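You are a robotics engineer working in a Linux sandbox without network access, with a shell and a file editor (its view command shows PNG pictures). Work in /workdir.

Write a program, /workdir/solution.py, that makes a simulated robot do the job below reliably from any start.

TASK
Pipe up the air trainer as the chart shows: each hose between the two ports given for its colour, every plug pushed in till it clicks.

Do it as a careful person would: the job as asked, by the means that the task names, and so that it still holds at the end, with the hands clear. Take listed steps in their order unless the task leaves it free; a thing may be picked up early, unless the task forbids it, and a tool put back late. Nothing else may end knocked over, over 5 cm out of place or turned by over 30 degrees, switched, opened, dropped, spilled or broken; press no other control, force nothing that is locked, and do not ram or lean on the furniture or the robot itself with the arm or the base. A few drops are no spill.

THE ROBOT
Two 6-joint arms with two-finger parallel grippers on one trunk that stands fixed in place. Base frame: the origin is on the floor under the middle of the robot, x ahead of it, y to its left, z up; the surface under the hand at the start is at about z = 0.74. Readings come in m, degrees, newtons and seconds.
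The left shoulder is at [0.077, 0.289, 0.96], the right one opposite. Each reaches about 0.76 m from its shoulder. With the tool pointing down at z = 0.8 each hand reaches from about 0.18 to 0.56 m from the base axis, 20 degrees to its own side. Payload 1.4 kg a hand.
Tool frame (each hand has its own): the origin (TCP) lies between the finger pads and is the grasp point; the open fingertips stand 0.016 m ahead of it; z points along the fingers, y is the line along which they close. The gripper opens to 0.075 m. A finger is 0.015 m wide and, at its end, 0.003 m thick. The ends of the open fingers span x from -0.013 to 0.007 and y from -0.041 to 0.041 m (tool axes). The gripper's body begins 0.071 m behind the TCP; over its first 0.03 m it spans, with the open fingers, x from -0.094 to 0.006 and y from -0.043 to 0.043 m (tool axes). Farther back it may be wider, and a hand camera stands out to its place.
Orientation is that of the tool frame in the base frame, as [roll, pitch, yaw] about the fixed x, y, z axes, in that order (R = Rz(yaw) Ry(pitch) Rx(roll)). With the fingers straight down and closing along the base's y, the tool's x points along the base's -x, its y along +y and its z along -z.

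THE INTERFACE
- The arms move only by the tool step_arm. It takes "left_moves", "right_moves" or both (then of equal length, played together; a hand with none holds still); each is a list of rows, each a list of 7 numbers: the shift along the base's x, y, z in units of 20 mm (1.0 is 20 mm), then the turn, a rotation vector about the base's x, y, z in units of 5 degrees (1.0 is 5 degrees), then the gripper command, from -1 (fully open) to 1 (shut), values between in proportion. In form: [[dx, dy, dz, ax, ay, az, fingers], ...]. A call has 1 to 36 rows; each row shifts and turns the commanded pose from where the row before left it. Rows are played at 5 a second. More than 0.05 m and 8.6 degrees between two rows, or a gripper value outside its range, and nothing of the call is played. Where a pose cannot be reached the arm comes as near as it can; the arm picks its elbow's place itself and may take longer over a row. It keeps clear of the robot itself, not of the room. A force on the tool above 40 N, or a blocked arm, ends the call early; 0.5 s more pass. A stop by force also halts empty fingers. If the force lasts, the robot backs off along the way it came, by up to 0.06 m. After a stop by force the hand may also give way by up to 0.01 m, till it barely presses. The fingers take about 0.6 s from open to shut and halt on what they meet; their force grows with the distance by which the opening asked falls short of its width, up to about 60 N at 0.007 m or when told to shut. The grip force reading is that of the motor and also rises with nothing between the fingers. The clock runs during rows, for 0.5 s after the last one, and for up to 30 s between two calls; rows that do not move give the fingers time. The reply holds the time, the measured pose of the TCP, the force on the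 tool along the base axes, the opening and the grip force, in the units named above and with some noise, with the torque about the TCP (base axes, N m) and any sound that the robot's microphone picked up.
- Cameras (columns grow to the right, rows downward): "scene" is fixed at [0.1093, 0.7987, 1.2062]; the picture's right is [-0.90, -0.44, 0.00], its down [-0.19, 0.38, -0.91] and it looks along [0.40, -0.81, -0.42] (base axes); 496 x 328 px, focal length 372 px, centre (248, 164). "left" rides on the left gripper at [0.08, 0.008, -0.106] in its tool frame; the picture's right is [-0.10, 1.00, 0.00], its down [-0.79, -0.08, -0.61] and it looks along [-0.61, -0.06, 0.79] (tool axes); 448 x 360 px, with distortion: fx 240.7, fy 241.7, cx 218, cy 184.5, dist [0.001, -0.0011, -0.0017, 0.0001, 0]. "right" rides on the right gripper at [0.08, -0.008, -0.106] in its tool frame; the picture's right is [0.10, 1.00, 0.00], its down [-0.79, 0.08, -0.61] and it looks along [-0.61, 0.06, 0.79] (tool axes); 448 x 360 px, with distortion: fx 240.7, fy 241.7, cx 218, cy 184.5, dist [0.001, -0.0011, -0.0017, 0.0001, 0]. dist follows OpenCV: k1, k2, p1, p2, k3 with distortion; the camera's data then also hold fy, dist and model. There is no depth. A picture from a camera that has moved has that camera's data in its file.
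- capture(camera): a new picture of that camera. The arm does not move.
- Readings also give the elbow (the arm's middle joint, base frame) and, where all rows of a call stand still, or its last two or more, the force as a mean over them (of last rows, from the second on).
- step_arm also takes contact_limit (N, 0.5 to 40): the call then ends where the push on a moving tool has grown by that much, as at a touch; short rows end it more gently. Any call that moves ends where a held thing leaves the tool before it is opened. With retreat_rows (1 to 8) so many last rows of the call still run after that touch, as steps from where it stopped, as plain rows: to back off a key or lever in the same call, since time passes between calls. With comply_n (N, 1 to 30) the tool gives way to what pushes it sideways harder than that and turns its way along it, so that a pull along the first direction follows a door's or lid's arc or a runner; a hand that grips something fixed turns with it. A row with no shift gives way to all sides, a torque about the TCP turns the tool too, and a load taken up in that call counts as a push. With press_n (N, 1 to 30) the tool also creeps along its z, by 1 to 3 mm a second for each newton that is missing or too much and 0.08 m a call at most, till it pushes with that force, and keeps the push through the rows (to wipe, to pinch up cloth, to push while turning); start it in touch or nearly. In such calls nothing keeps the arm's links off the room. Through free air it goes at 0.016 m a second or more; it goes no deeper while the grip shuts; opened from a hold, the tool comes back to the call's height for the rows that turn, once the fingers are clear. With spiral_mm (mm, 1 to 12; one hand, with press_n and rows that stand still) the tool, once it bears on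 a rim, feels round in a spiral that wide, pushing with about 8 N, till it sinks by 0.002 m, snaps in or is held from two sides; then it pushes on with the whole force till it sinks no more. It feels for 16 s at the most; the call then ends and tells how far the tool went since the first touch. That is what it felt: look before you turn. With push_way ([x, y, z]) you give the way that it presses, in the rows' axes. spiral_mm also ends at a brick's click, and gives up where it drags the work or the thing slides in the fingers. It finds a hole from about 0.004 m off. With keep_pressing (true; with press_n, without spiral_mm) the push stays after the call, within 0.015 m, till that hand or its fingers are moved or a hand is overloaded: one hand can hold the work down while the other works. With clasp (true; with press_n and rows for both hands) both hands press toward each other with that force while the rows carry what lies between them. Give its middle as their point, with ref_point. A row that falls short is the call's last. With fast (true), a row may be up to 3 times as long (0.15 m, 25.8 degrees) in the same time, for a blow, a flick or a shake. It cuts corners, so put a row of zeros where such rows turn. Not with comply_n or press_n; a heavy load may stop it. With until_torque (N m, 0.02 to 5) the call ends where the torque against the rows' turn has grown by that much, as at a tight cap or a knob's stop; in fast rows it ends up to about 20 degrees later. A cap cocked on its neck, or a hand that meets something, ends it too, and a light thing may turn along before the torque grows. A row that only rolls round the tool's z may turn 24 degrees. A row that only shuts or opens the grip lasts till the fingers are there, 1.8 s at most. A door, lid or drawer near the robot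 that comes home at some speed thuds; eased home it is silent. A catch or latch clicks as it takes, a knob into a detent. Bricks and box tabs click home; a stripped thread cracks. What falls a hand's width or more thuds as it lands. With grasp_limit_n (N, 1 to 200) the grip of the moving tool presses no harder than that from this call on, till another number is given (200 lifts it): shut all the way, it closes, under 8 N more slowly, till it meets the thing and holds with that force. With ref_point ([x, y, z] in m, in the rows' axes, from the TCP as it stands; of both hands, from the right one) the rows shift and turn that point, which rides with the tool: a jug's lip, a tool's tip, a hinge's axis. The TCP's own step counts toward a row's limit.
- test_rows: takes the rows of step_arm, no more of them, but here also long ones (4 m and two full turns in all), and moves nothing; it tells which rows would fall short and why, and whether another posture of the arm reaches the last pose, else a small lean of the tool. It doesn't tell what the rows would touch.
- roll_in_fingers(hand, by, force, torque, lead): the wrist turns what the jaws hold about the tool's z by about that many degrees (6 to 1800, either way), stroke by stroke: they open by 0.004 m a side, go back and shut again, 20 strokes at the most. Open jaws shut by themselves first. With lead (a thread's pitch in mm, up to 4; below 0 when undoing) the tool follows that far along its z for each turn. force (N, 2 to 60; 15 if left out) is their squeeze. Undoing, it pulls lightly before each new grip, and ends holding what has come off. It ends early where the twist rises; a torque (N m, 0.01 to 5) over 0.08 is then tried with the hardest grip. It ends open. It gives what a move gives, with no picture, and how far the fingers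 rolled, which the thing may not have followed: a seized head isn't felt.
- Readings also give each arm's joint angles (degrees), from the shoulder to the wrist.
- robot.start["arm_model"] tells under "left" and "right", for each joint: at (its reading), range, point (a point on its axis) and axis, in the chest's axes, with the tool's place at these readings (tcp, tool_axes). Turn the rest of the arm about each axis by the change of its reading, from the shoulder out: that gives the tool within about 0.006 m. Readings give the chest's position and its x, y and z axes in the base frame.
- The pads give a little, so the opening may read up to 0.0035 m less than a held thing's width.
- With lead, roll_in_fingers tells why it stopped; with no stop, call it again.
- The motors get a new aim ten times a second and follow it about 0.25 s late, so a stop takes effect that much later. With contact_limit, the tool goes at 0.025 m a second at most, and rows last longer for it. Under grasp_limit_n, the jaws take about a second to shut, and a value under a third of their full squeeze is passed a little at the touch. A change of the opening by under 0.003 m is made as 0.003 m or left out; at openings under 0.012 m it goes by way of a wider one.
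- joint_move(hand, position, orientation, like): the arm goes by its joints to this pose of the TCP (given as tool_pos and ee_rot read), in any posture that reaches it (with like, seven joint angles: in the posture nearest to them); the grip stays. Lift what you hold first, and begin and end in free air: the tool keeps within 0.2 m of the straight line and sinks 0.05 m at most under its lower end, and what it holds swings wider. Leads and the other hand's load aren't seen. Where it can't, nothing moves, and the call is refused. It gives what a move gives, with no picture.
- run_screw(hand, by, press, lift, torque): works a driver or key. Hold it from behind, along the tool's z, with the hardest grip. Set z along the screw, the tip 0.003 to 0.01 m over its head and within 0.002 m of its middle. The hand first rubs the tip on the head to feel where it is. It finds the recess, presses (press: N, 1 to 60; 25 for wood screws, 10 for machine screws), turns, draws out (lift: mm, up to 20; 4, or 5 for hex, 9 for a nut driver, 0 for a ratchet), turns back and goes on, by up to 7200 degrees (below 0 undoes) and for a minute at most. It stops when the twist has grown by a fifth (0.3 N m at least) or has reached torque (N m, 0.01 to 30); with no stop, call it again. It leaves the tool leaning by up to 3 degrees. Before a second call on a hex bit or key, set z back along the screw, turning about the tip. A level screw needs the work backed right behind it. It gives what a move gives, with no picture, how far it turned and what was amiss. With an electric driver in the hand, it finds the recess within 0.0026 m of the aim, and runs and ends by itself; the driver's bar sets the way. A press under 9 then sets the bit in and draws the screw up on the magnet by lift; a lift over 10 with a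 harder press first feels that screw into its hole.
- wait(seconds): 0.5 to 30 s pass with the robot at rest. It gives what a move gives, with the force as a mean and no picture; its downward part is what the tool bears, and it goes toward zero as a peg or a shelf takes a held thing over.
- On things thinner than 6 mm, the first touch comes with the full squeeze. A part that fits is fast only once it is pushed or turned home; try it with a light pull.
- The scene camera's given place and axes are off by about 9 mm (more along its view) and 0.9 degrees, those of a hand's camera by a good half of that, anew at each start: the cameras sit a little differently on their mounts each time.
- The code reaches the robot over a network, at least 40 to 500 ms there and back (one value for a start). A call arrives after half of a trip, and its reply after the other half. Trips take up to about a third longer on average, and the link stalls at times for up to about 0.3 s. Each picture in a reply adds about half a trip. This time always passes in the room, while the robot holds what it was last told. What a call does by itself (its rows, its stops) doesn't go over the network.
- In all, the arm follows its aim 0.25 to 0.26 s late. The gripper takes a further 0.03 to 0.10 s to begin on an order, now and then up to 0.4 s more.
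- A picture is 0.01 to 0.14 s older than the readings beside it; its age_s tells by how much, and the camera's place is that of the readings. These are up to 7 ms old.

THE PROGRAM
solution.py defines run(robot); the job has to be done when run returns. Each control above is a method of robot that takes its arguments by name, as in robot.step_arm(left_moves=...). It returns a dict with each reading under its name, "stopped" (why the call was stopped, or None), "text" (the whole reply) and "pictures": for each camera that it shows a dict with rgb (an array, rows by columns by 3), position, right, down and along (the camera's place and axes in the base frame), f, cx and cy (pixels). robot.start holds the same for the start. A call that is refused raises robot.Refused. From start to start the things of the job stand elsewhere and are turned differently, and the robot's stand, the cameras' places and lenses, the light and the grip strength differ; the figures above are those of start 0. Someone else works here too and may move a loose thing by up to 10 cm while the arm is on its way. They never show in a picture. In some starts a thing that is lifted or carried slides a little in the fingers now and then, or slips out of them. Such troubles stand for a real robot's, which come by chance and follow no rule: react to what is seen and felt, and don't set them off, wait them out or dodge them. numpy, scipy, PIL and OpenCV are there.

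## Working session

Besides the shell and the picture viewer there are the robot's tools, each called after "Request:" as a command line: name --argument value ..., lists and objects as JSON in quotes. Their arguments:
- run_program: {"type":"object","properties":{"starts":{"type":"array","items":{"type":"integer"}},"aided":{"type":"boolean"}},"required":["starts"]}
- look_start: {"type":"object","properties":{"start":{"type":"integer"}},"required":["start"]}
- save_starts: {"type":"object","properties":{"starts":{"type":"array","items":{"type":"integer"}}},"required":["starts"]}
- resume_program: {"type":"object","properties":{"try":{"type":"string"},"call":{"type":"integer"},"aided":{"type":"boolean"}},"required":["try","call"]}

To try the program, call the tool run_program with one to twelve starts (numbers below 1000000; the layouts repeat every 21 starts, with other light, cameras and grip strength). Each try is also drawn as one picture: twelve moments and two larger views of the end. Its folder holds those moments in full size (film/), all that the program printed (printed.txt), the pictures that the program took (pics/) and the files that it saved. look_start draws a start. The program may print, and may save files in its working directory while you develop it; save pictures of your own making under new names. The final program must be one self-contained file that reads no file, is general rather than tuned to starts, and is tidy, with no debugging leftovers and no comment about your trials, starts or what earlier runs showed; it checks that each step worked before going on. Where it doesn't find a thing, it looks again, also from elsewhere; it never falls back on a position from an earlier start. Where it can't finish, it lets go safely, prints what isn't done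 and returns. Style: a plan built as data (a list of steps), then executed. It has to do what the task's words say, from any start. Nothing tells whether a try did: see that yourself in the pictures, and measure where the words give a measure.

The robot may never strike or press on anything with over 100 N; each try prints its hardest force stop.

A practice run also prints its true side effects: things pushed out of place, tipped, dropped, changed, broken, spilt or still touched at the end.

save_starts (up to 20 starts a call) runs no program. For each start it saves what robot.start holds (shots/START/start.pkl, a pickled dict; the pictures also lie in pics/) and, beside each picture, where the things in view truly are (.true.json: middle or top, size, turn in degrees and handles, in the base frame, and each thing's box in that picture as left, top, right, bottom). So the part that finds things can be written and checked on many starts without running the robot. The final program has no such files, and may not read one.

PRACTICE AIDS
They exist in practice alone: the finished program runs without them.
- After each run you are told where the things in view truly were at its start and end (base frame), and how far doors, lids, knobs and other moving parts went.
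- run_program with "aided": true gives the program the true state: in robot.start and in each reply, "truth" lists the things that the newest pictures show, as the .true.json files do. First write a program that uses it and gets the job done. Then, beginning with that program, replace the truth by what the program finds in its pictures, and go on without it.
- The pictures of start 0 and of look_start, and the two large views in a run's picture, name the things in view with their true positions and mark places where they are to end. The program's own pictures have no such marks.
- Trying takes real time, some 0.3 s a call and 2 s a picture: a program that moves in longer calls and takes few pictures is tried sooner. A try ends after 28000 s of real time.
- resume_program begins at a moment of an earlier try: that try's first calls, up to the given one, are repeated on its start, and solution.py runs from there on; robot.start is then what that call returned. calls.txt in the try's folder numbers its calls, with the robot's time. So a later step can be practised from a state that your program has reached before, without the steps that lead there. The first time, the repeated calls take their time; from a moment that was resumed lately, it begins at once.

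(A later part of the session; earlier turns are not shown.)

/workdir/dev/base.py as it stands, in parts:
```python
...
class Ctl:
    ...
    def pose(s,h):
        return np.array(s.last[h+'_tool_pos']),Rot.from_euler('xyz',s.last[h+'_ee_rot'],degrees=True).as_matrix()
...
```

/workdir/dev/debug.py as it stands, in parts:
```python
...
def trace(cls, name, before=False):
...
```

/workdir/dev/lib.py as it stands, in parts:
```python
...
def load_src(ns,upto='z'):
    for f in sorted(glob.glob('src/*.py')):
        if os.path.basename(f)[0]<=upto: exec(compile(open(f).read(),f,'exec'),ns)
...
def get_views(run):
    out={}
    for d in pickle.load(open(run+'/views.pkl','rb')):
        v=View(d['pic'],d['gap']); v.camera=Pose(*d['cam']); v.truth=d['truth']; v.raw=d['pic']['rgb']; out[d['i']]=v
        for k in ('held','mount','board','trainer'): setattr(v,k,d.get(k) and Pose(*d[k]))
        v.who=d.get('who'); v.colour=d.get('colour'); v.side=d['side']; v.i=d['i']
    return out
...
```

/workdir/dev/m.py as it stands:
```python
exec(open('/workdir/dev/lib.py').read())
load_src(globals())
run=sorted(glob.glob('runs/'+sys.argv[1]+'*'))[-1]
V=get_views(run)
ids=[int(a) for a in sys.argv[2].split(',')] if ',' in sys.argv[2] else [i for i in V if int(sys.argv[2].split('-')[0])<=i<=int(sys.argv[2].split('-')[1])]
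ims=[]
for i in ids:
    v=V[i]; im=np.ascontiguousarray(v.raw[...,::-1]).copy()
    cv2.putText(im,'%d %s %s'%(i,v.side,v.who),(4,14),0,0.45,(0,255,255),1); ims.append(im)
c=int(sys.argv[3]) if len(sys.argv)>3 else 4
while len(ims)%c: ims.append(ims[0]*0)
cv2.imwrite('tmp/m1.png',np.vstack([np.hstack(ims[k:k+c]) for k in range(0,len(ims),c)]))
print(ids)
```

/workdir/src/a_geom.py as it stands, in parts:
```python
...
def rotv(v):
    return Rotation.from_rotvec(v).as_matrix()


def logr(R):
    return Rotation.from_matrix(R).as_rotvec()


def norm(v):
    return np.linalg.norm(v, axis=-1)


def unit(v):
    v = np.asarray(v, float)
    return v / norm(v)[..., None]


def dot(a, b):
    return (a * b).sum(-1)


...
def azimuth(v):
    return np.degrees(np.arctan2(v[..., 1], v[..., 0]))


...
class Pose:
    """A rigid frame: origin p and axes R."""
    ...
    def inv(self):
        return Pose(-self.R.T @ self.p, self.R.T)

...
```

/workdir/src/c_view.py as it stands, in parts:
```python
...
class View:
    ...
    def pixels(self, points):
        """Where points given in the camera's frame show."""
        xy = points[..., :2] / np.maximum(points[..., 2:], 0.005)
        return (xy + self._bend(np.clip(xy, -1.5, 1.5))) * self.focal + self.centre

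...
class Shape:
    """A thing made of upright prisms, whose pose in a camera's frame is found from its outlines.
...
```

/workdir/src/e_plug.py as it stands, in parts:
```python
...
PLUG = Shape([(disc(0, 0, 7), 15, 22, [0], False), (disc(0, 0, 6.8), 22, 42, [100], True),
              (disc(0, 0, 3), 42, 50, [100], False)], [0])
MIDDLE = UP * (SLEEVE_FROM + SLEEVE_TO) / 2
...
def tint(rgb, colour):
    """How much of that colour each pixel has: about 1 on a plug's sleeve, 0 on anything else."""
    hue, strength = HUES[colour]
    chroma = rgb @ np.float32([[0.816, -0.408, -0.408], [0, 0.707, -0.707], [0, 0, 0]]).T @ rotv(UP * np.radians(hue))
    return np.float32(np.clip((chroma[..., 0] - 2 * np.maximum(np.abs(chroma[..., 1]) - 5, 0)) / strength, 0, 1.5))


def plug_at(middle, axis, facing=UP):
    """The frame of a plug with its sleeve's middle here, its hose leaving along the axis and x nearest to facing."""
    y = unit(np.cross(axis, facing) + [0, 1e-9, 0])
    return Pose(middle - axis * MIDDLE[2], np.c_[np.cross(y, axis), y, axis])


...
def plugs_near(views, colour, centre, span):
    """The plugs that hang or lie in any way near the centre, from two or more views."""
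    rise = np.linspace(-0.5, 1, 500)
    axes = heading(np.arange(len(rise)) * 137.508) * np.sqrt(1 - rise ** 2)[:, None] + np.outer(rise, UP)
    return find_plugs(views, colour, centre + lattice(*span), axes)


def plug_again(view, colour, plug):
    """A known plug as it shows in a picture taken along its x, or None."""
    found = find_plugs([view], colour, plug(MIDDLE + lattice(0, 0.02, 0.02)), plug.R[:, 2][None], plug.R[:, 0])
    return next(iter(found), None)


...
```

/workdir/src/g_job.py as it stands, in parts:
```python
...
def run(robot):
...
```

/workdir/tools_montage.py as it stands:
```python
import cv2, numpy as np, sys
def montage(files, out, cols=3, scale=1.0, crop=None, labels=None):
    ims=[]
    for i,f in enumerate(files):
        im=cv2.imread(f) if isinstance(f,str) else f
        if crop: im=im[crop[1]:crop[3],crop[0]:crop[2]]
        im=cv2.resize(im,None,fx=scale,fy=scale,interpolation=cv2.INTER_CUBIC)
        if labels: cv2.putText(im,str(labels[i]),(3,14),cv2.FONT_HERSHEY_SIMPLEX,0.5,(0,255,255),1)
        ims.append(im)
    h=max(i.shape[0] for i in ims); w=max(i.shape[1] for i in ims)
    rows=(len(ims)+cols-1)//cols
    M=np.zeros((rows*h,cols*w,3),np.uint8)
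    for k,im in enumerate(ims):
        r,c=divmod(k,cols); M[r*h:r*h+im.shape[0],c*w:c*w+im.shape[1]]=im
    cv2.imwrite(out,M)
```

View /workdir/tmp/m2.png

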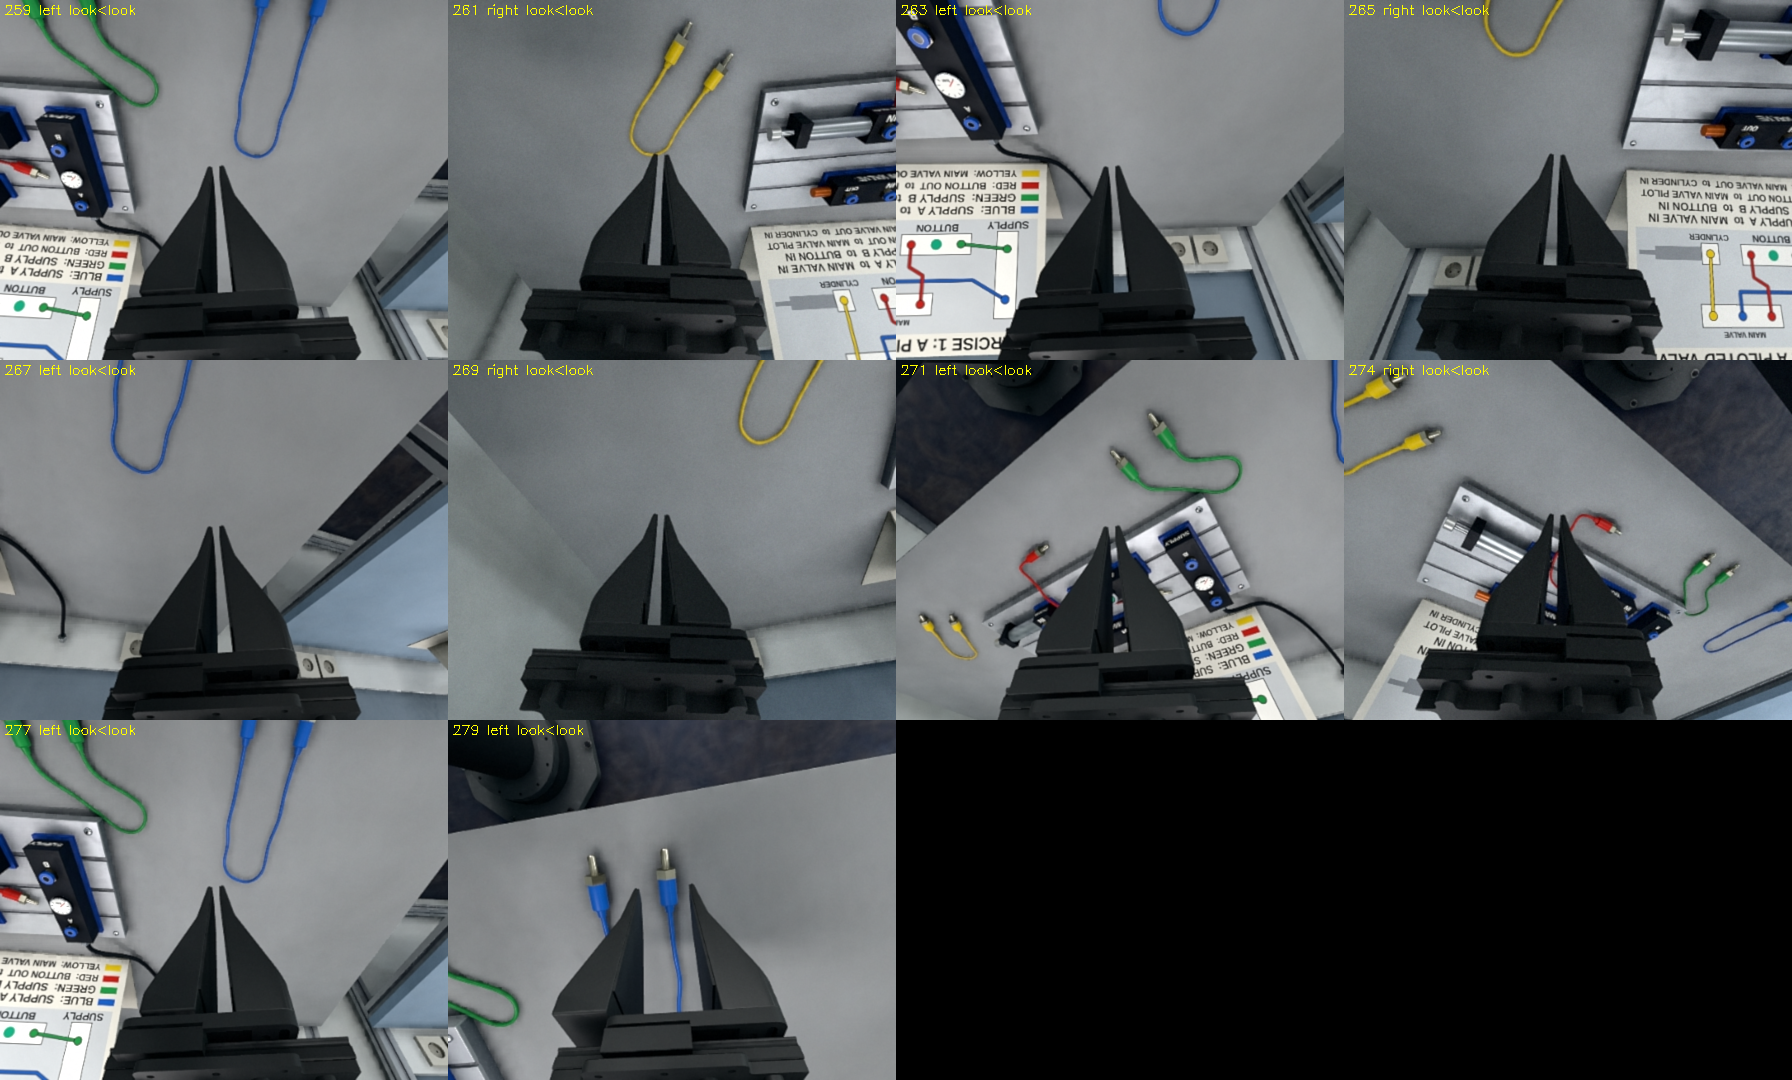

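View /workdir/tmp/m1.png

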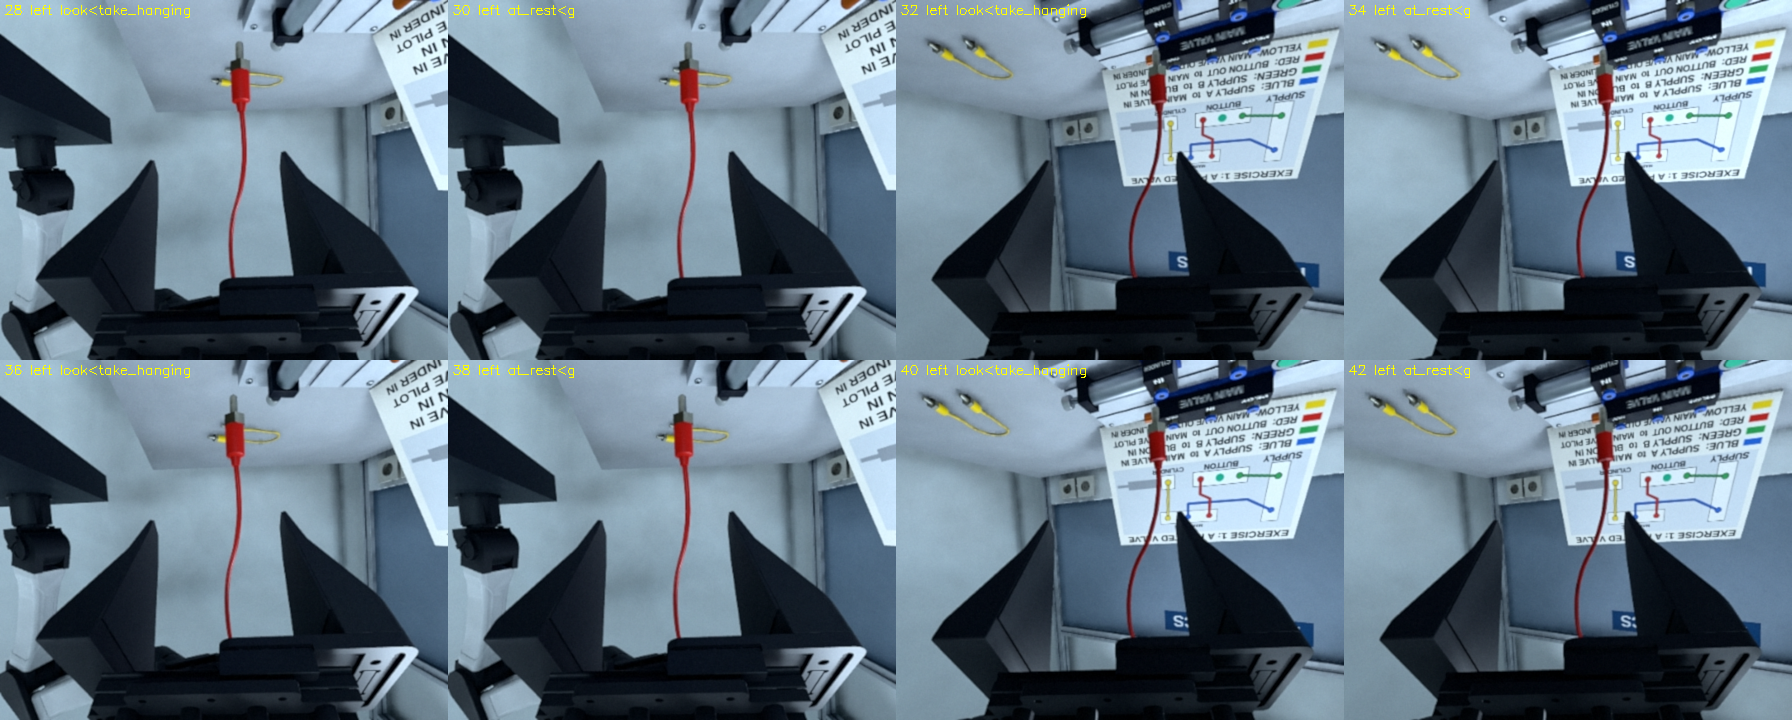

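```bash
cd /workdir && cat > dev/t_hang.py <<'E'
exec(open('/workdir/dev/lib.py').read()); load_src(globals())
V=get_views('runs/020_start7')
_r=PLUG.refine
def refine(*a):
    f=_r(*a); print('   fit',round(f.share,2),f.count,(f.pose(MIDDLE)*1e3).round()); return f
PLUG.refine=refine
for a,b in ((30,34),(38,42)):
    vs=[V[a],V[b]]
    print(a,b,[ (p(MIDDLE)*1e3).round() for p in plugs_near(vs,'red',np.array([.37,0,.885]),(.07,.07,.06))])
    for v in vs:
        uv=v.pixels(v.camera.inv()(np.array([.383,.029,.888]))); x,y=uv.round().astype(int)
        print(tint(v.rgb,'red')[y,x-10:x+11].round(2), v.rgb[y,x].round(), v.raw[y,x])
V=get_views('runs/020_start6'); print([ (i,v.who) for i,v in V.items() if 255<i<270])
E
python3 dev/t_hang.py; grep -E "^26[0-6] " runs/020_start6/trace.txt | grep -v sight | cut -c1-200; python3 dev/m.py 020_start6 259-266
```

```text
   fit 0.64 68 [383.  30. 887.]
30 34 []
[0.   0.03 0.42 0.77 0.91 0.96 0.98 1.   0.99 0.99 0.98 0.98 1.   1.03
 1.07 1.08 1.1  1.08 1.01 0.83 0.45] [145.  19.  17.] [143  22  22]
[0.07 0.06 0.17 0.28 0.39 0.54 0.66 0.71 0.73 0.77 0.79 0.82 0.84 0.84
 0.84 0.85 0.86 0.79 0.63 0.42 0.25] [109.   8.   6.] [114  10   8]
   fit 0.76 81 [382.  30. 888.]
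38 42 [array([382.,  30., 888.])]
[0.08 0.55 0.89 0.99 1.02 1.02 1.02 1.01 1.01 1.01 1.02 1.04 1.08 1.1
 1.11 1.11 1.06 0.96 0.73 0.36 0.08] [151.  21.  18.] [149  24  23]
[0.01 0.07 0.16 0.24 0.34 0.48 0.62 0.7  0.72 0.75 0.78 0.79 0.81 0.83
 0.83 0.82 0.83 0.79 0.68 0.51 0.36] [105.   6.   5.] [104   7   6]
[(257, 'at_rest<g'), (259, 'look<take_hanging'), (261, 'at_rest<g'), (264, 'look<take_hanging'), (266, 'at_rest<g'), (268, 'look<take_hanging')]
261 461s < at_rest [left blue] =  R(425 1 1240 t95 a58 g12.9) <422 1 1241 t95> <359 1 884 t17>
261 461s   hose [361.1, -12.0, 1001.4] [6.0, 16.0, 0.0]
261 461s < side_grasp [left] = [P(363 10 860 az-94 el18) P(354 -0 894 az2 el58)] R(425 1 1240 t95 a58 g12.9) <422 1 1241 t95> <359 1 884 t17>
266 468s < at_rest [left blue] =  R(425 1 1240 t95 a58 g12.9) <422 1 1241 t95> <359 1 884 t17>
266 468s X take_hanging the hanging blue plug has moved R(425 1 1240 t95 a58 g12.9) <422 1 1241 t95> <359 1 884 t17>
266 468s X hand_over the hanging blue plug has moved R(425 1 1240 t95 a58 g12.9) <422 1 1241 t95> <359 1 884 t17>
266 468s > hand_over blue
266 468s > take_hanging left blue
[259, 261, 264, 266]
```

View /workdir/tmp/m1.png

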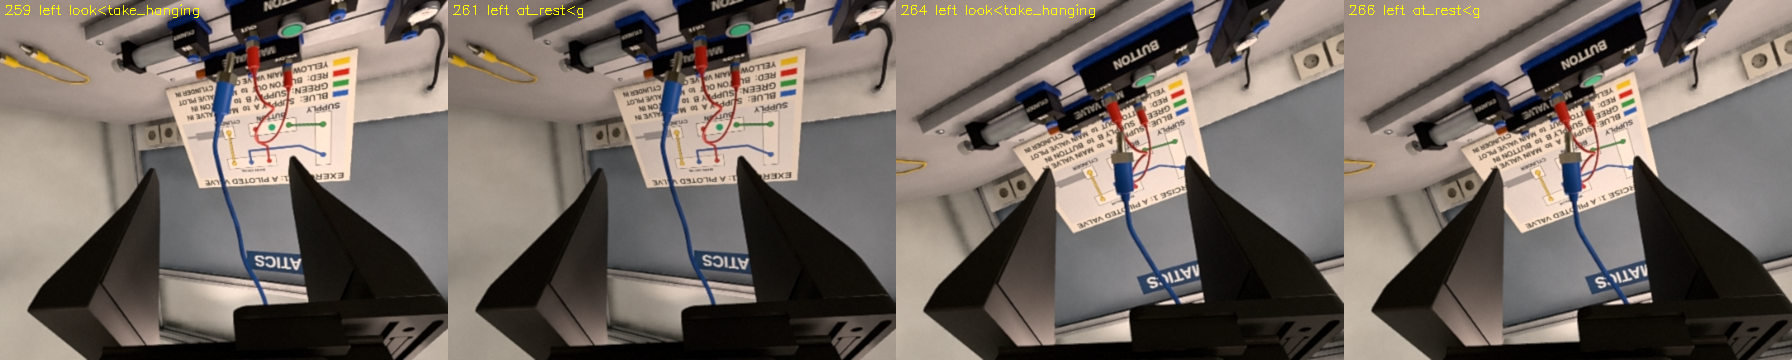

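```bash
cd /workdir && cat > dev/t_hang2.py <<'E'
exec(open('/workdir/dev/lib.py').read()); load_src(globals())
from multiprocessing import Pool
def one(run):
    V=get_views(run); out=[]; rest=[]
    fits=[]
    _r=Shape.refine
    def refine(*a):
        f=_r(PLUG,*a); fits.append(f); return f
    PLUG.refine=refine
    for l in open(run+'/trace.txt'):
        w=l.split()
        if len(w)<4: continue
        if w[2:4]==['>','take_hanging']: rest=[]; col=w[5]
        if w[2:4]==['<','at_rest']:
            v=V[int(w[0])]; rest.append(v)
            if len(rest)<2: continue
            T=np.array([t['centre'] for t in v.truth if t['name']==col+' hose plug']); 
            if not len(T): continue
            T=T[norm(T-[.37,0,.88]).argmin()]
            if T[2]<.8: continue
            del fits[:]
            if len(rest)==2:
                r=plugs_near(rest,col,np.array([.37,0,.885]),(.07,.07,.06)); plug=r[0] if r else None; kind='two'
            elif plug:
                fr=plug_at(plug(MIDDLE),plug.R[:,2],unit(plug(MIDDLE)-v.camera.p)); r=plug_again(v,col,fr); r=[r] if r else []; kind='one'
            out.append((kind,run[5:],v.i,col,len(r),[(round(f.share,2),f.count,round(1e3*norm(f.pose([0,0,.025])-T))) for f in fits]))
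    return out
if __name__=='__main__':
    with Pool(4) as p: R=sum(p.map(one,sorted(glob.glob('runs/019*')+glob.glob('runs/020*')+glob.glob('runs/02[1-9]*'))),[])
    for kind in ('two','one'):
        X=[r for r in R if r[0]==kind]; print(kind,len(X),'found',sum(r[4]>0 for r in X),'share pct',np.percentile([r[5][0][0] for r in X if r[5]],[0,5,10,25,50]).round(2),'err',np.percentile([r[5][0][2] for r in X if r[5]],[50,90,100]))
        for r in X:
            if r[4]!=1 or r[5][0][0]<0.75 or r[5][0][2]>7: print('  ',r)
E
nproc; time python3 dev/t_hang2.py
```

```text
2
two 67 found 66 share pct [0.64 0.74 0.82 0.88 0.94] err [3. 4. 7.]
   ('two', '019_start1', 49, 'red', 1, [(np.float64(0.74), 79, 4)])
   ('two', '019_start1', 473, 'green', 1, [(np.float64(0.69), 73, 3)])
   ('two', '020_start4', 165, 'red', 1, [(np.float64(0.68), 72, 4)])
   ('two', '020_start7', 34, 'red', 0, [(np.float64(0.64), 68, 2)])
one 66 found 65 share pct [0.61 0.76 0.79 0.84 0.91] err [3. 4. 7.]
   ('one', '019_start1', 183, 'blue', 1, [(np.float64(0.69), 37, 3)])
   ('one', '020_start5', 204, 'blue', 1, [(np.float64(0.74), 40, 1)])
   ('one', '020_start6', 266, 'blue', 0, [(np.float64(0.61), 33, 4)])
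real	0m16.355s
user	0m27.783s
sys	0m3.376s
```

```bash
cd /workdir && python3 - <<'E'
import pickle,glob,re,collections
for run,ids in (('020_start4',(212,213,697,109)),('020_start7',(405,)),('020_start5',(426,))):
    log=pickle.load(open('runs/%s/log.pkl'%run,'rb'))
    for i in ids: print(run,i,[l for l in log[i][2]['text'].split('\n') if not re.match(r'(left|right)_|chest|t:',l)])
C=collections.Counter()
for f in glob.glob('runs/0[12]*/log.pkl'):
    for n,kw,r in pickle.load(open(f,'rb'))[1:]:
        if n=='step_arm':
            for l in r['text'].split('\n'):
                if not re.match(r'(left|right)_|chest|t:',l): C[re.sub(r'-?[\d.]+','#',l)[:330]]+=1
for k,v in C.most_common(30): print(v,k)
E
```

```text
020_start4 212 ["left hand out of reach, approached as far as the arm can: row 1 (row 1: the arm can't take that pose from this posture; short by 0.0 m and 7.0 degrees)", "left joints allow a turn about the tool's z of: [100.0, -130.0]", 'stops so far: 1, the hardest at 46 N']
020_start4 213 ['left hand out of reach, approached as far as the arm can: row 5 (row 5: the arm is stretched; short by 0.002 m and 3.0 degrees)', "left joints allow a turn about the tool's z of: [100.0, -10.0]", 'stops so far: 1, the hardest at 46 N']
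020_start4 697 ['left hand out of reach, approached as far as the arm can: row 4 (row 4: the arm would meet the other arm; short by 0.005 m and 0.0 degrees)', "left joints allow a turn about the tool's z of: [0.0, -100.0]", 'stops so far: 3, the hardest at 50 N']
020_start4 109 ["left joints allow a turn about the tool's z of: [100.0, -130.0]", 'stops so far: 1, the hardest at 46 N', 'stopped in row 5 (left hand): the force on the tool passed its limit at 46 N (the readings are from after the stop); the commanded pose is now the measured one']
020_start7 405 ["right hand out of reach, approached as far as the arm can: row 1 (row 1: the arm can't take that pose from this posture; short by 0.0 m and 3.0 degrees)", "right joints allow a turn about the tool's z of: [120.0, -110.0]"]
020_start5 426 ["right hand out of reach, approached as far as the arm can: row 8 (row 8: the arm can't take that pose from this posture; short by 0.005 m and 0.0 degrees)", "right joints allow a turn about the tool's z of: [0.0, -10.0]", 'stops so far: 3, the hardest at 40 N']
2347 left joints allow a turn about the tool's z of: [#, #]
2100 right joints allow a turn about the tool's z of: [#, #]
1333 stops so far: #, the hardest at # N
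180 stopped in row # (right hand): the force on the tool changed by as much as was asked; the commanded pose now lies on the row's line, as far along as the tool got
174 stopped in row # (left hand): the force on the tool changed by as much as was asked; the commanded pose now lies on the row's line, as far along as the tool got
60 heard: snap
33 stopped in row # (left hand): the force on the tool passed its limit at # N (the readings are from after the stop); the commanded pose is now the measured one
28 stops so far: #
6 the left tool went since the first touch: [#, #, #]
5 stopped in row # (right hand): the force on the tool passed its limit at # N (the readings are from after the stop); the commanded pose is now the measured one
5 right hand out of reach, approached as far as the arm can: row # (row #: the arm would meet the other arm; short by # m and # degrees)
4 heard: pop
4 left hand out of reach, approached as far as the arm can: row # (row #: the arm would meet the other arm; short by # m and # degrees)
3 right hand out of reach, approached as far as the arm can: row # (row #: the arm can't take that pose from this posture; short by # m and # degrees)
3 stopped in row # (left hand): it sank and bears again, or is held from two sides; the commanded pose is now the measured one
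2 stopped in row # (left hand): the arm was blocked; the commanded pose is now the measured one
2 stopped in row # (right hand): the arm was blocked; the commanded pose is now the measured one
2 left hand out of reach, approached as far as the arm can: row # (row #: the arm is stretched; short by # m and # degrees)
2 left hand out of reach, approached as far as the arm can: row # (row #: the arm can't take that pose from this posture; short by # m and # degrees)
1 heard: thud, thud, thud, thud
1 heard: thud
1 heard: thud, thud
```

```bash
cd /workdir && cat > dev/t_aim.py <<'E'
exec(open('/workdir/dev/lib.py').read()); load_src(globals())
def read(r,s): return Pose(r[s+'_tool_pos'],Rotation.from_euler('xyz',r[s+'_ee_rot'],degrees=True).as_matrix())
for run in sys.argv[1:]:
    log=pickle.load(open(glob.glob('runs/'+run)[0]+'/log.pkl','rb')); print(run)
    for s in ('left','right'):
        aim=read(log[0][2],s); txt=[]
        for i,(n,kw,r) in enumerate(log):
            if n!='step_arm' or s+'_moves' not in kw: continue
            a0=aim
            for m in kw[s+'_moves']: aim=Pose(aim.p+np.array(m[:3])*.02,rotv(np.radians(m[3:6])*5)@aim.R)
            rd=read(r,s)
            if "row's line" in r['text']:
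                line=unit(aim.p-a0.p); aim=aim+line*dot(rd.p-aim.p,line)
            elif r['stopped']: aim=rd; txt.append('%d:stop'%i)
            elif 'out of reach' in r['text']: txt.append('%d:OOR'%i)
            if abs(azimuth(aim.R[:,2])+80*(1 if s=='left' else -1))<4 and abs(aim.p[2]-.92)<.05 and r[s+'_opening']>.07 and log[i+1][0]=='capture':
                txt.append('%d:%s%s'%(i,((rd.p-aim.p)*1e3).round().astype(int),np.degrees(logr(rd.R@aim.R.T)).round().astype(int)))
        print(' ',s,' '.join(txt))
E
python3 dev/t_aim.py 020_start4 020_start5 020_start6 020_start7 019_start0
```

```text
020_start4
  left 27:[-3  3 -1][1 1 1] 109:stop 122:OOR 212:OOR 213:OOR 230:stop 234:OOR 348:[-1  4 -2][-1 -1  1] 475:stop 510:[-6  4 -5][2 2 0] 669:[-2  4  0][2 0 0] 697:OOR 698:OOR 699:OOR 700:OOR
  right 63:[ 3 -1  0][ 0  0 -1] 288:[-6 -3 -7][-2  2  0] 321:[-7 -1 -7][-2  3  0] 537:[-3  4 -1][-2  1  0] 645:[-6  2 -4][-3  2  1]
020_start5
  left 113:stop 114:stop 705:stop 752:stop 753:stop 754:stop 755:stop
  right 52:[ 2 -2  0][ 0  0 -1] 139:[-4 -5 -3][-1  1 -2] 288:stop 358:[5 0 6][ 1 -1 -1] 426:OOR 428:stop 430:stop 473:[10  2 -1][ 1 -2 -2] 607:[ 7 -1 -2][ 0 -1 -1]
020_start6
  left 30:[-2  3 -6][1 1 2] 95:[ 2  0 -2][0 0 1] 236:[1 1 2][0 0 2] 267:[3 1 0][1 0 2] 376:[-4  3 -2][2 1 1] 388:[-4  1 -2][2 1 0] 539:[ 1 -1 -1][1 0 1]
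  right 65:[-6 -4 -3][-1  1 -1] 206:[-2 -7 -5][-1  1 -1] 518:[-2 -8 -5][-1  1  0]
020_start7
  left 27:[-3  1  0][1 1 1] 35:[1 0 1][1 0 1] 261:[-1 -2 -1][1 0 2] 476:[-4  1 -4][1 1 1]
  right 56:[4 0 2][ 0  0 -1] 231:[-2 -2 -3][ 0  1 -2] 405:OOR 520:[ 0 -3  4][ 3 -1 -1] 545:OOR 546:[-3 -4  4][ 3 -1 -1] 562:OOR 563:[-9 -6  4][ 3 -1 -1] 576:OOR 577:[-16  -9   5][ 3 -1 -1] 590:OOR 591:[-19 -10   3][ 3 -1 -1] 604:OOR
019_start0
  left 28:[-3  3 -1][1 1 1] 185:[ 3  0 -1][0 0 1] 279:[ 1  2 -4][1 1 2] 406:[ 6 -1 -1][0 0 2]
  right 48:[ 2 -1  1][ 0  0 -1] 141:[ 0 -2 -2][0 1 0] 302:[ 2 -1  0][ 0 -1 -1] 311:[ 0 -2 -3][-1  0  0] 380:[ 0 -2 -4][0 0 0]
```

```bash
cd /workdir && wc -l src/*.py && cat build.sh && cat src/a_geom.py src/b_arm.py
```

```text
   81 src/a_geom.py
   55 src/b_arm.py
  164 src/c_view.py
   45 src/d_board.py
  153 src/e_plug.py
  217 src/f_rig.py
  638 src/g_job.py
 1353 total
#!/bin/bash
# build.sh [debug files...]
cat src/*.py "$@" > solution.py
python3 -m pyflakes solution.py 2>/dev/null; python3 -c "compile(open('solution.py').read(),'s','exec')"
from collections import namedtuple

import cv2
import numpy as np
from scipy import ndimage
from scipy.spatial.transform import Rotation

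UP = np.array([0.0, 0.0, 1.0])


# ---------------------------------------------------------------- geometry

def rotv(v):
    return Rotation.from_rotvec(v).as_matrix()


def logr(R):
    return Rotation.from_matrix(R).as_rotvec()


def norm(v):
    return np.linalg.norm(v, axis=-1)


def unit(v):
    v = np.asarray(v, float)
    return v / norm(v)[..., None]


def dot(a, b):
    return (a * b).sum(-1)


def wrap(a):
    return (a + np.pi) % (2 * np.pi) - np.pi


def heading(deg):
    """Level unit vector at that azimuth."""
    a = np.radians(deg)
    return np.stack([np.cos(a), np.sin(a), np.zeros_like(a)], -1)


def azimuth(v):
    return np.degrees(np.arctan2(v[..., 1], v[..., 0]))


def tool(az, lean):
    """Tool axes with the fingers leaning from straight down toward the azimuth az (degrees)."""
    return rotv(UP * np.radians(az)) @ rotv([0, -np.radians(lean), 0]) @ np.diag([-1.0, 1.0, -1.0])


class Pose:
    """A rigid frame: origin p and axes R."""

    def __init__(self, p, R):
        self.p, self.R = np.asarray(p, float), np.asarray(R, float)

    def __call__(self, points):
        return np.asarray(points) @ self.R.T + self.p

    def __mul__(self, other):
        return Pose(self(other.p), self.R @ other.R)

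    def __add__(self, shift):
        return Pose(self.p + shift, self.R)

    def inv(self):
        return Pose(-self.R.T @ self.p, self.R.T)

    def nudged(self, step):
        """Shifted by step[:3] and turned by step[3:] in its own axes."""
        return self * Pose(step[:3], rotv(step[3:]))

    def offset_to(self, other):
        """The step that nudges this frame onto the other."""
        return np.r_[self.R.T @ (other.p - self.p), logr(self.R.T @ other.R)]



ORIGIN = Pose(np.zeros(3), np.eye(3))

class Arm:
    """Kinematics of one arm, from the model that the robot gives at the start."""

    def __init__(self, start, side):
        model, used = start["arm_model"][side], [0, 1, 3, 4, 5, 6]
        chest = np.array(start["chest position"])
        self.home, self.limits = (np.radians(np.array(model[k])[used]) for k in ("at", "range"))
        self.points, self.axes = np.array(model["point"])[used] + chest, unit(np.array(model["axis"])[used])
        self.tool = Pose(model["tcp"] + chest, Rotation.from_matrix(np.array(model["tool_axes"]).T).as_matrix())
        P, A = self.points, self.axes
        wrist = P[4] + A[4] * dot(P[5] - P[4], A[4])
        self.wrist, self.base = self.tool.inv()(wrist), np.r_[P[0, :2], P[1, 2]]
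        flat = [complex(dot(b - a, np.cross(A[1], UP)), b[2] - a[2])
                for a, b in zip([self.base, *P[1:4]], [*P[1:4], wrist])]
        self.shoulder, self.links = flat[0], np.abs(flat[1:])
        self.zero = self._angles(self.tool)[0]
        self.sign = np.array([np.sign(wrap(self._angles(self.forward(self.home + 0.05 * e))[0] - self.zero) @ e)
                              for e in np.eye(6)])

    def _frames(self, q):
        frames = [ORIGIN]
        for point, R in zip(self.points, rotv(self.axes * (q - self.home)[:, None])):
            frames.append(frames[-1] * Pose(point - R @ point, R))
        return frames

    def forward(self, q):
        return self._frames(q)[-1] * self.tool

    def jacobian(self, q):
        frames = self._frames(q)
        tcp = frames[-1](self.tool.p)
        return np.array([np.r_[np.cross(f.R @ a, tcp - f(p)), f.R @ a]
                         for f, p, a in zip(frames, self.points, self.axes)]).T

    def _angles(self, pose):
        wrist = pose(self.wrist) - self.base
        out = heading(azimuth(wrist))
        z = pose.R[:, 2]
        yaw, pitch = np.arcsin(np.clip(dot(z, np.cross(UP, out)), -1, 1)), np.arctan2(z[2], dot(z, out))
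        a, b, c = self.links
        v = dot(wrist, out) + 1j * wrist[2] - self.shoulder - c * np.exp(1j * pitch)
        upper = np.angle(v) + np.arccos(np.clip((a * a + abs(v) ** 2 - b * b) / (2 * a * abs(v)), -1, 1))
        fore = np.angle(v - a * np.exp(1j * upper))
        across = out * np.sin(pitch) - UP * np.cos(pitch)
        roll = np.arctan2(dot(np.cross(across, pose.R[:, 0]), z), dot(across, pose.R[:, 0]))
        return np.array([np.radians(azimuth(wrist)), upper, fore - upper, pitch - fore, yaw, roll]), a + b - abs(v)

    def inverse(self, pose):
        """Joint angles for a tool pose, and the least room left: degrees to a limit, or mm to full stretch."""
        angles, spare = self._angles(pose)
        middle = self.limits.mean(1)
        q = middle + wrap(self.home + self.sign * (angles - self.zero) - middle)
        return q, min(np.degrees(np.abs(self.limits - middle[:, None])[:, 0] - np.abs(q - middle)).min(), spare * 1000)
```

```bash
cd /workdir && cat src/f_rig.py
```

```text
# ---------------------------------------------------------------- the robot

TIP = np.array([0.005, 0, 0.016])  # the fingertips' corner that the hand's camera sees, in the tool frame
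FINGER_END = np.array([[-0.013, 0, 0.016], [0.007, 0, 0.016]])
JOINT_STIFFNESS = np.array([300, 300, 300, 10, 10, 10])
WIDE = 0.075


class Trouble(Exception):
    """A step did not work out."""


class Hand:
    """One arm with its gripper and camera."""

    def __init__(self, start, side, slot):
        self.side, self.arm, self.slot = side, Arm(start, side), slot
        self.outward = 1 if side == "left" else -1
        self.held = None  # the pose, in the tool frame, of the plug between the fingers
        self.note(start)
        self.aim, self.asked = self.read, self.gap
        self.posture = self.arm.inverse(self.read)[0]  # at the last sight of the trainer
        self.mount = self.read.inv() * View(start["pictures"][side], self.gap).stated
        self.anchor = self.arm.jacobian(self.arm.inverse(Pose(self.arm.base + [0.3, 0, -0.1], tool(0, 0)))[0])[:3]

    def note(self, reply):
        turn = Rotation.from_euler("xyz", reply[self.side + "_ee_rot"], degrees=True)
        self.read = Pose(reply[self.side + "_tool_pos"], turn.as_matrix())
        self.gap = reply[self.side + "_opening"]
        if self.gap < 0.009:
            self.held = None

    def radial(self, point):
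        return azimuth(point - self.arm.base)


class Rig:
    """Moves the hands to true poses, learning from its pictures how far the readings are off.

    The estimate holds the trainer's place and turn, then for each hand its joints' offsets, a shift of
    the whole arm and the error of the camera's mount.
    """

    def __init__(self, robot):
        self.robot, self.sounds = robot, set()
        self.hands = [Hand(robot.start, side, 4 + 15 * i) for i, side in enumerate(("left", "right"))]
        per_hand = np.r_[np.radians([0.4] * 3 + [3] * 3), [0.004] * 6, np.radians([0.4] * 3)]
        self.estimate = np.r_[0.53, 0, 0.74, 0, np.zeros(30)]
        self.covariance = np.diag(np.r_[0.1, 0.1, 0.01, 0.3, per_hand, per_hand] ** 2)

    def board(self, estimate=None):
        x = self.estimate if estimate is None else estimate
        return Pose(x[:3], rotv(UP * x[3]))

    def true(self, hand, read=None, estimate=None):
        """Where the tool truly is at this reading."""
        x = (self.estimate if estimate is None else estimate)[hand.slot:]
        return hand.arm.forward(hand.arm.inverse(read or hand.read)[0] + x[:6]) + (x[6:9] - hand.anchor @ x[:6])

    def mount(self, hand, estimate=None):
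        return hand.mount.nudged((self.estimate if estimate is None else estimate)[hand.slot + 9:hand.slot + 15])

    def joints(self, hand, pose):
        """The joint readings at which the tool truly has this pose, and the room left there."""
        x = self.estimate[hand.slot:]
        q, room = hand.arm.inverse(pose + (hand.anchor @ x[:6] - x[6:9]))
        q = q - x[:6]
        return q, min(room, np.degrees(min((q - hand.arm.limits[:, 0]).min(), (hand.arm.limits[:, 1] - q).min())))

    def learn(self, misfit, noise):
        """Kalman update that drives misfit(estimate) toward zero; a misfit far beyond belief is left out."""
        now = misfit(self.estimate)
        H = np.array([(misfit(self.estimate + 1e-5 * e) - now) / 1e-5 for e in np.eye(len(self.estimate))]).T
        weight = np.linalg.inv(H @ self.covariance @ H.T + noise)
        if now @ weight @ now > 60:
            return False
        gain = self.covariance @ H.T @ weight
        self.estimate = self.estimate - gain @ now
        self.covariance = self.covariance - gain @ H @ self.covariance
        return True

    def capture(self, hand):
        view = View(self.listen(self.robot.capture(camera=hand.side))["pictures"][hand.side], hand.gap)
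        view.read = view.stated * hand.mount.inv()
        view.camera = self.true(hand, view.read) * self.mount(hand)
        view.trainer = None
        return view

    def sight(self, hand, view, fit):
        """Learns from the trainer's pose in a picture."""
        def misfit(x):
            return fit.pose.offset_to((self.true(hand, view.read, x) * self.mount(hand, x)).inv() * self.board(x))
        posture, drift = hand.arm.inverse(view.read)[0], np.zeros(len(self.estimate))
        drift[hand.slot + 3:hand.slot + 9] = np.repeat([0.01, 0.002], 3) ** 2 * (0.08 + norm(posture - hand.posture))
        self.covariance += np.diag(drift)
        hand.posture = posture
        if self.learn(misfit, 3 * fit.covariance + np.diag(np.r_[[0.0003] * 3, [0.002] * 3] ** 2)):
            view.camera, view.trainer = self.true(hand, view.read) * self.mount(hand), fit.pose

    def look(self, hand):
        view = self.capture(hand)
        fit = fit_trainer(view, [view.camera.inv() * self.board()], 36)
        if fit:
            self.sight(hand, view, fit)
        return view

    def play(self, aims, **options):
        """Commands the hands to their lists of poses, one a row; tells whether all rows were played."""
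        for first in range(0, max(map(len, aims.values())), 36):
            ways = {hand: [hand.aim] + poses[first:first + 36] for hand, poses in aims.items()}
            rows = {hand.side + "_moves": [
                np.r_[(b.p - a.p) / 0.02, np.degrees(logr(b.R @ a.R.T)) / 5, 1 - 2 * hand.asked / WIDE].tolist()
                for a, b in zip(way, way[1:])] for hand, way in ways.items()}
            holding = [hand for hand in aims if hand.held]
            reply = self.note(self.robot.step_arm(**rows, **options))
            short = reply["stopped"] or "out of reach" in reply["text"]
            for hand, way in ways.items():
                hand.aim = hand.read if short else way[-1]
                if "row's line" in reply["text"]:
                    line = unit(way[-1].p - way[0].p)
                    hand.aim = way[-1] + line * dot(hand.read.p - way[-1].p, line)
            if not all(hand.held for hand in holding):
                raise Trouble("a plug has slipped out of the fingers")
            if short:
                return False
        return True

    def note(self, reply):
        for hand in self.hands:
            hand.note(reply)
        return self.listen(reply)

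    def listen(self, reply):
        for line in reply["text"].splitlines():
            if line.startswith("heard"):
                self.sounds.update(sound for sound in ("snap", "pop") if sound in line)
        return reply

    def wait(self, seconds):
        self.note(self.robot.wait(seconds=seconds))

    def rows(self, ways, pace):
        """Commanded poses on the joints' straight ways through these joint readings; eased when the pace is slow."""
        ways = {hand: np.array([hand.arm.inverse(hand.aim)[0], *way]) for hand, way in ways.items()}
        legs = len(next(iter(ways.values()))) - 1

        def poses(hand, times):
            return [hand.arm.forward(q) for q in
                    np.array([np.interp(times, range(legs + 1), joint) for joint in ways[hand].T]).T]

        fine, cost = np.linspace(0, legs, 12 * legs + 1), 1e-6
        for hand in ways:
            way = poses(hand, fine)
            steps = np.array([a.offset_to(b) for a, b in zip(way, way[1:])])
            cost = np.maximum(cost, np.maximum(norm(steps[:, :3]) / 0.045, norm(steps[:, 3:]) / np.radians(7.7)))
        done = np.linspace(0, 1, int(cost.sum() / pace) + 2)[1:]
        if pace < 0.65:
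            done = done * done * (3 - 2 * done)
        times = np.interp(done * cost.sum(), np.r_[0, cost.cumsum()], fine)
        return {hand: poses(hand, times) for hand in ways}

    def go(self, ways, pace=1.0):
        """Moves the hands together through their lists of true poses."""
        solved = {hand: [self.joints(hand, pose) for pose in poses] for hand, poses in ways.items()}
        if min(room for way in solved.values() for _, room in way) < 0:
            raise Trouble("a pose is out of reach")
        aims = self.rows({hand: [q for q, _ in way] for hand, way in solved.items()}, pace)
        if not self.play({hand: way + way[-1:] for hand, way in aims.items()}):
            raise Trouble("an arm was stopped on its way")

    def adjust(self, hand, pose, tolerance=0.001):
        """Moves straight to a true pose close by, taking up what the soft joints leave."""
        for _ in range(3):
            now = self.true(hand)
            shift, turn = pose.p - now.p, logr(pose.R @ now.R.T)
            if norm(shift) < tolerance and norm(turn) < 0.015:
                return
            count = int(max(norm(shift) / 0.012, norm(turn) / 0.07)) + 1
            aims = [Pose(hand.aim.p + shift * t, rotv(turn * t) @ hand.aim.R) for t in np.arange(1, count + 1) / count]
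            if not self.play({hand: aims + aims[-1:]}):
                raise Trouble("an arm was stopped while it was lining up")

    def grip(self, hand, gap):
        hand.asked, hand.held = gap, None
        self.play({hand: [hand.aim] * 3})

    def loaded(self, hand, aim, force):
        """The command under which the soft joints, held at the aim, press straight down with this force."""
        q = hand.arm.inverse(aim)[0]
        return hand.arm.forward(q - force * hand.arm.jacobian(q)[2] / JOINT_STIFFNESS)

    def raised(self, hand, pose, height):
        """A pose above this one, leaning no more differently than the arm needs."""
        for turn in (0, 6, -6, 12, -12, 20, -20, 30, -30, 45):
            high = Pose(np.r_[pose.p[:2], max(pose.p[2], height)], pose.R @ rotv([0, -np.radians(turn), 0]))
            if self.joints(hand, high)[1] > 4:
                return high
        return Pose(np.r_[pose.p[:2], max(pose.p[2], height)], tool(hand.radial(pose.p), 30))


def hand_points(gap):
    """Spheres (centre in the tool frame, radius) that outline the fingers, the palm and the camera."""
    spheres = [(0.08, 0, -0.106, 0.026)] + [(0.08 - 0.07 * t, 0, -0.106 - 0.02 * t, 0.005) for t in (0.3, 0.5, 0.7)]
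    for t in np.linspace(0, 1, 11):
        for x, z in ((0.004, 0.016 - 0.087 * t), (-0.093 * t - 0.001, 0.016 - 0.071 * t)):
            spheres += [(x, s * (gap / 2 + w), z, 0) for s in (-1, 1) for w in (0, 0.003 + 0.028 * t ** 1.3)]
    spheres += [(x, y, z, 0) for x in (0.006, -0.094) for y in np.linspace(-0.05, 0.05, 9) for z in (-0.075, -0.1)]
    spheres += [(-0.044, 0, z, 0.045) for z in (-0.125, -0.166)]
    return np.array(spheres)[:, :3], np.array(spheres)[:, 3]


def hands_apart(one, other):
    """Least distance between two hands at these poses."""
    points, radii = hand_points(0.03)
    return (norm(one(points)[:, None] - other(points)) - radii - radii[:, None]).min()
```

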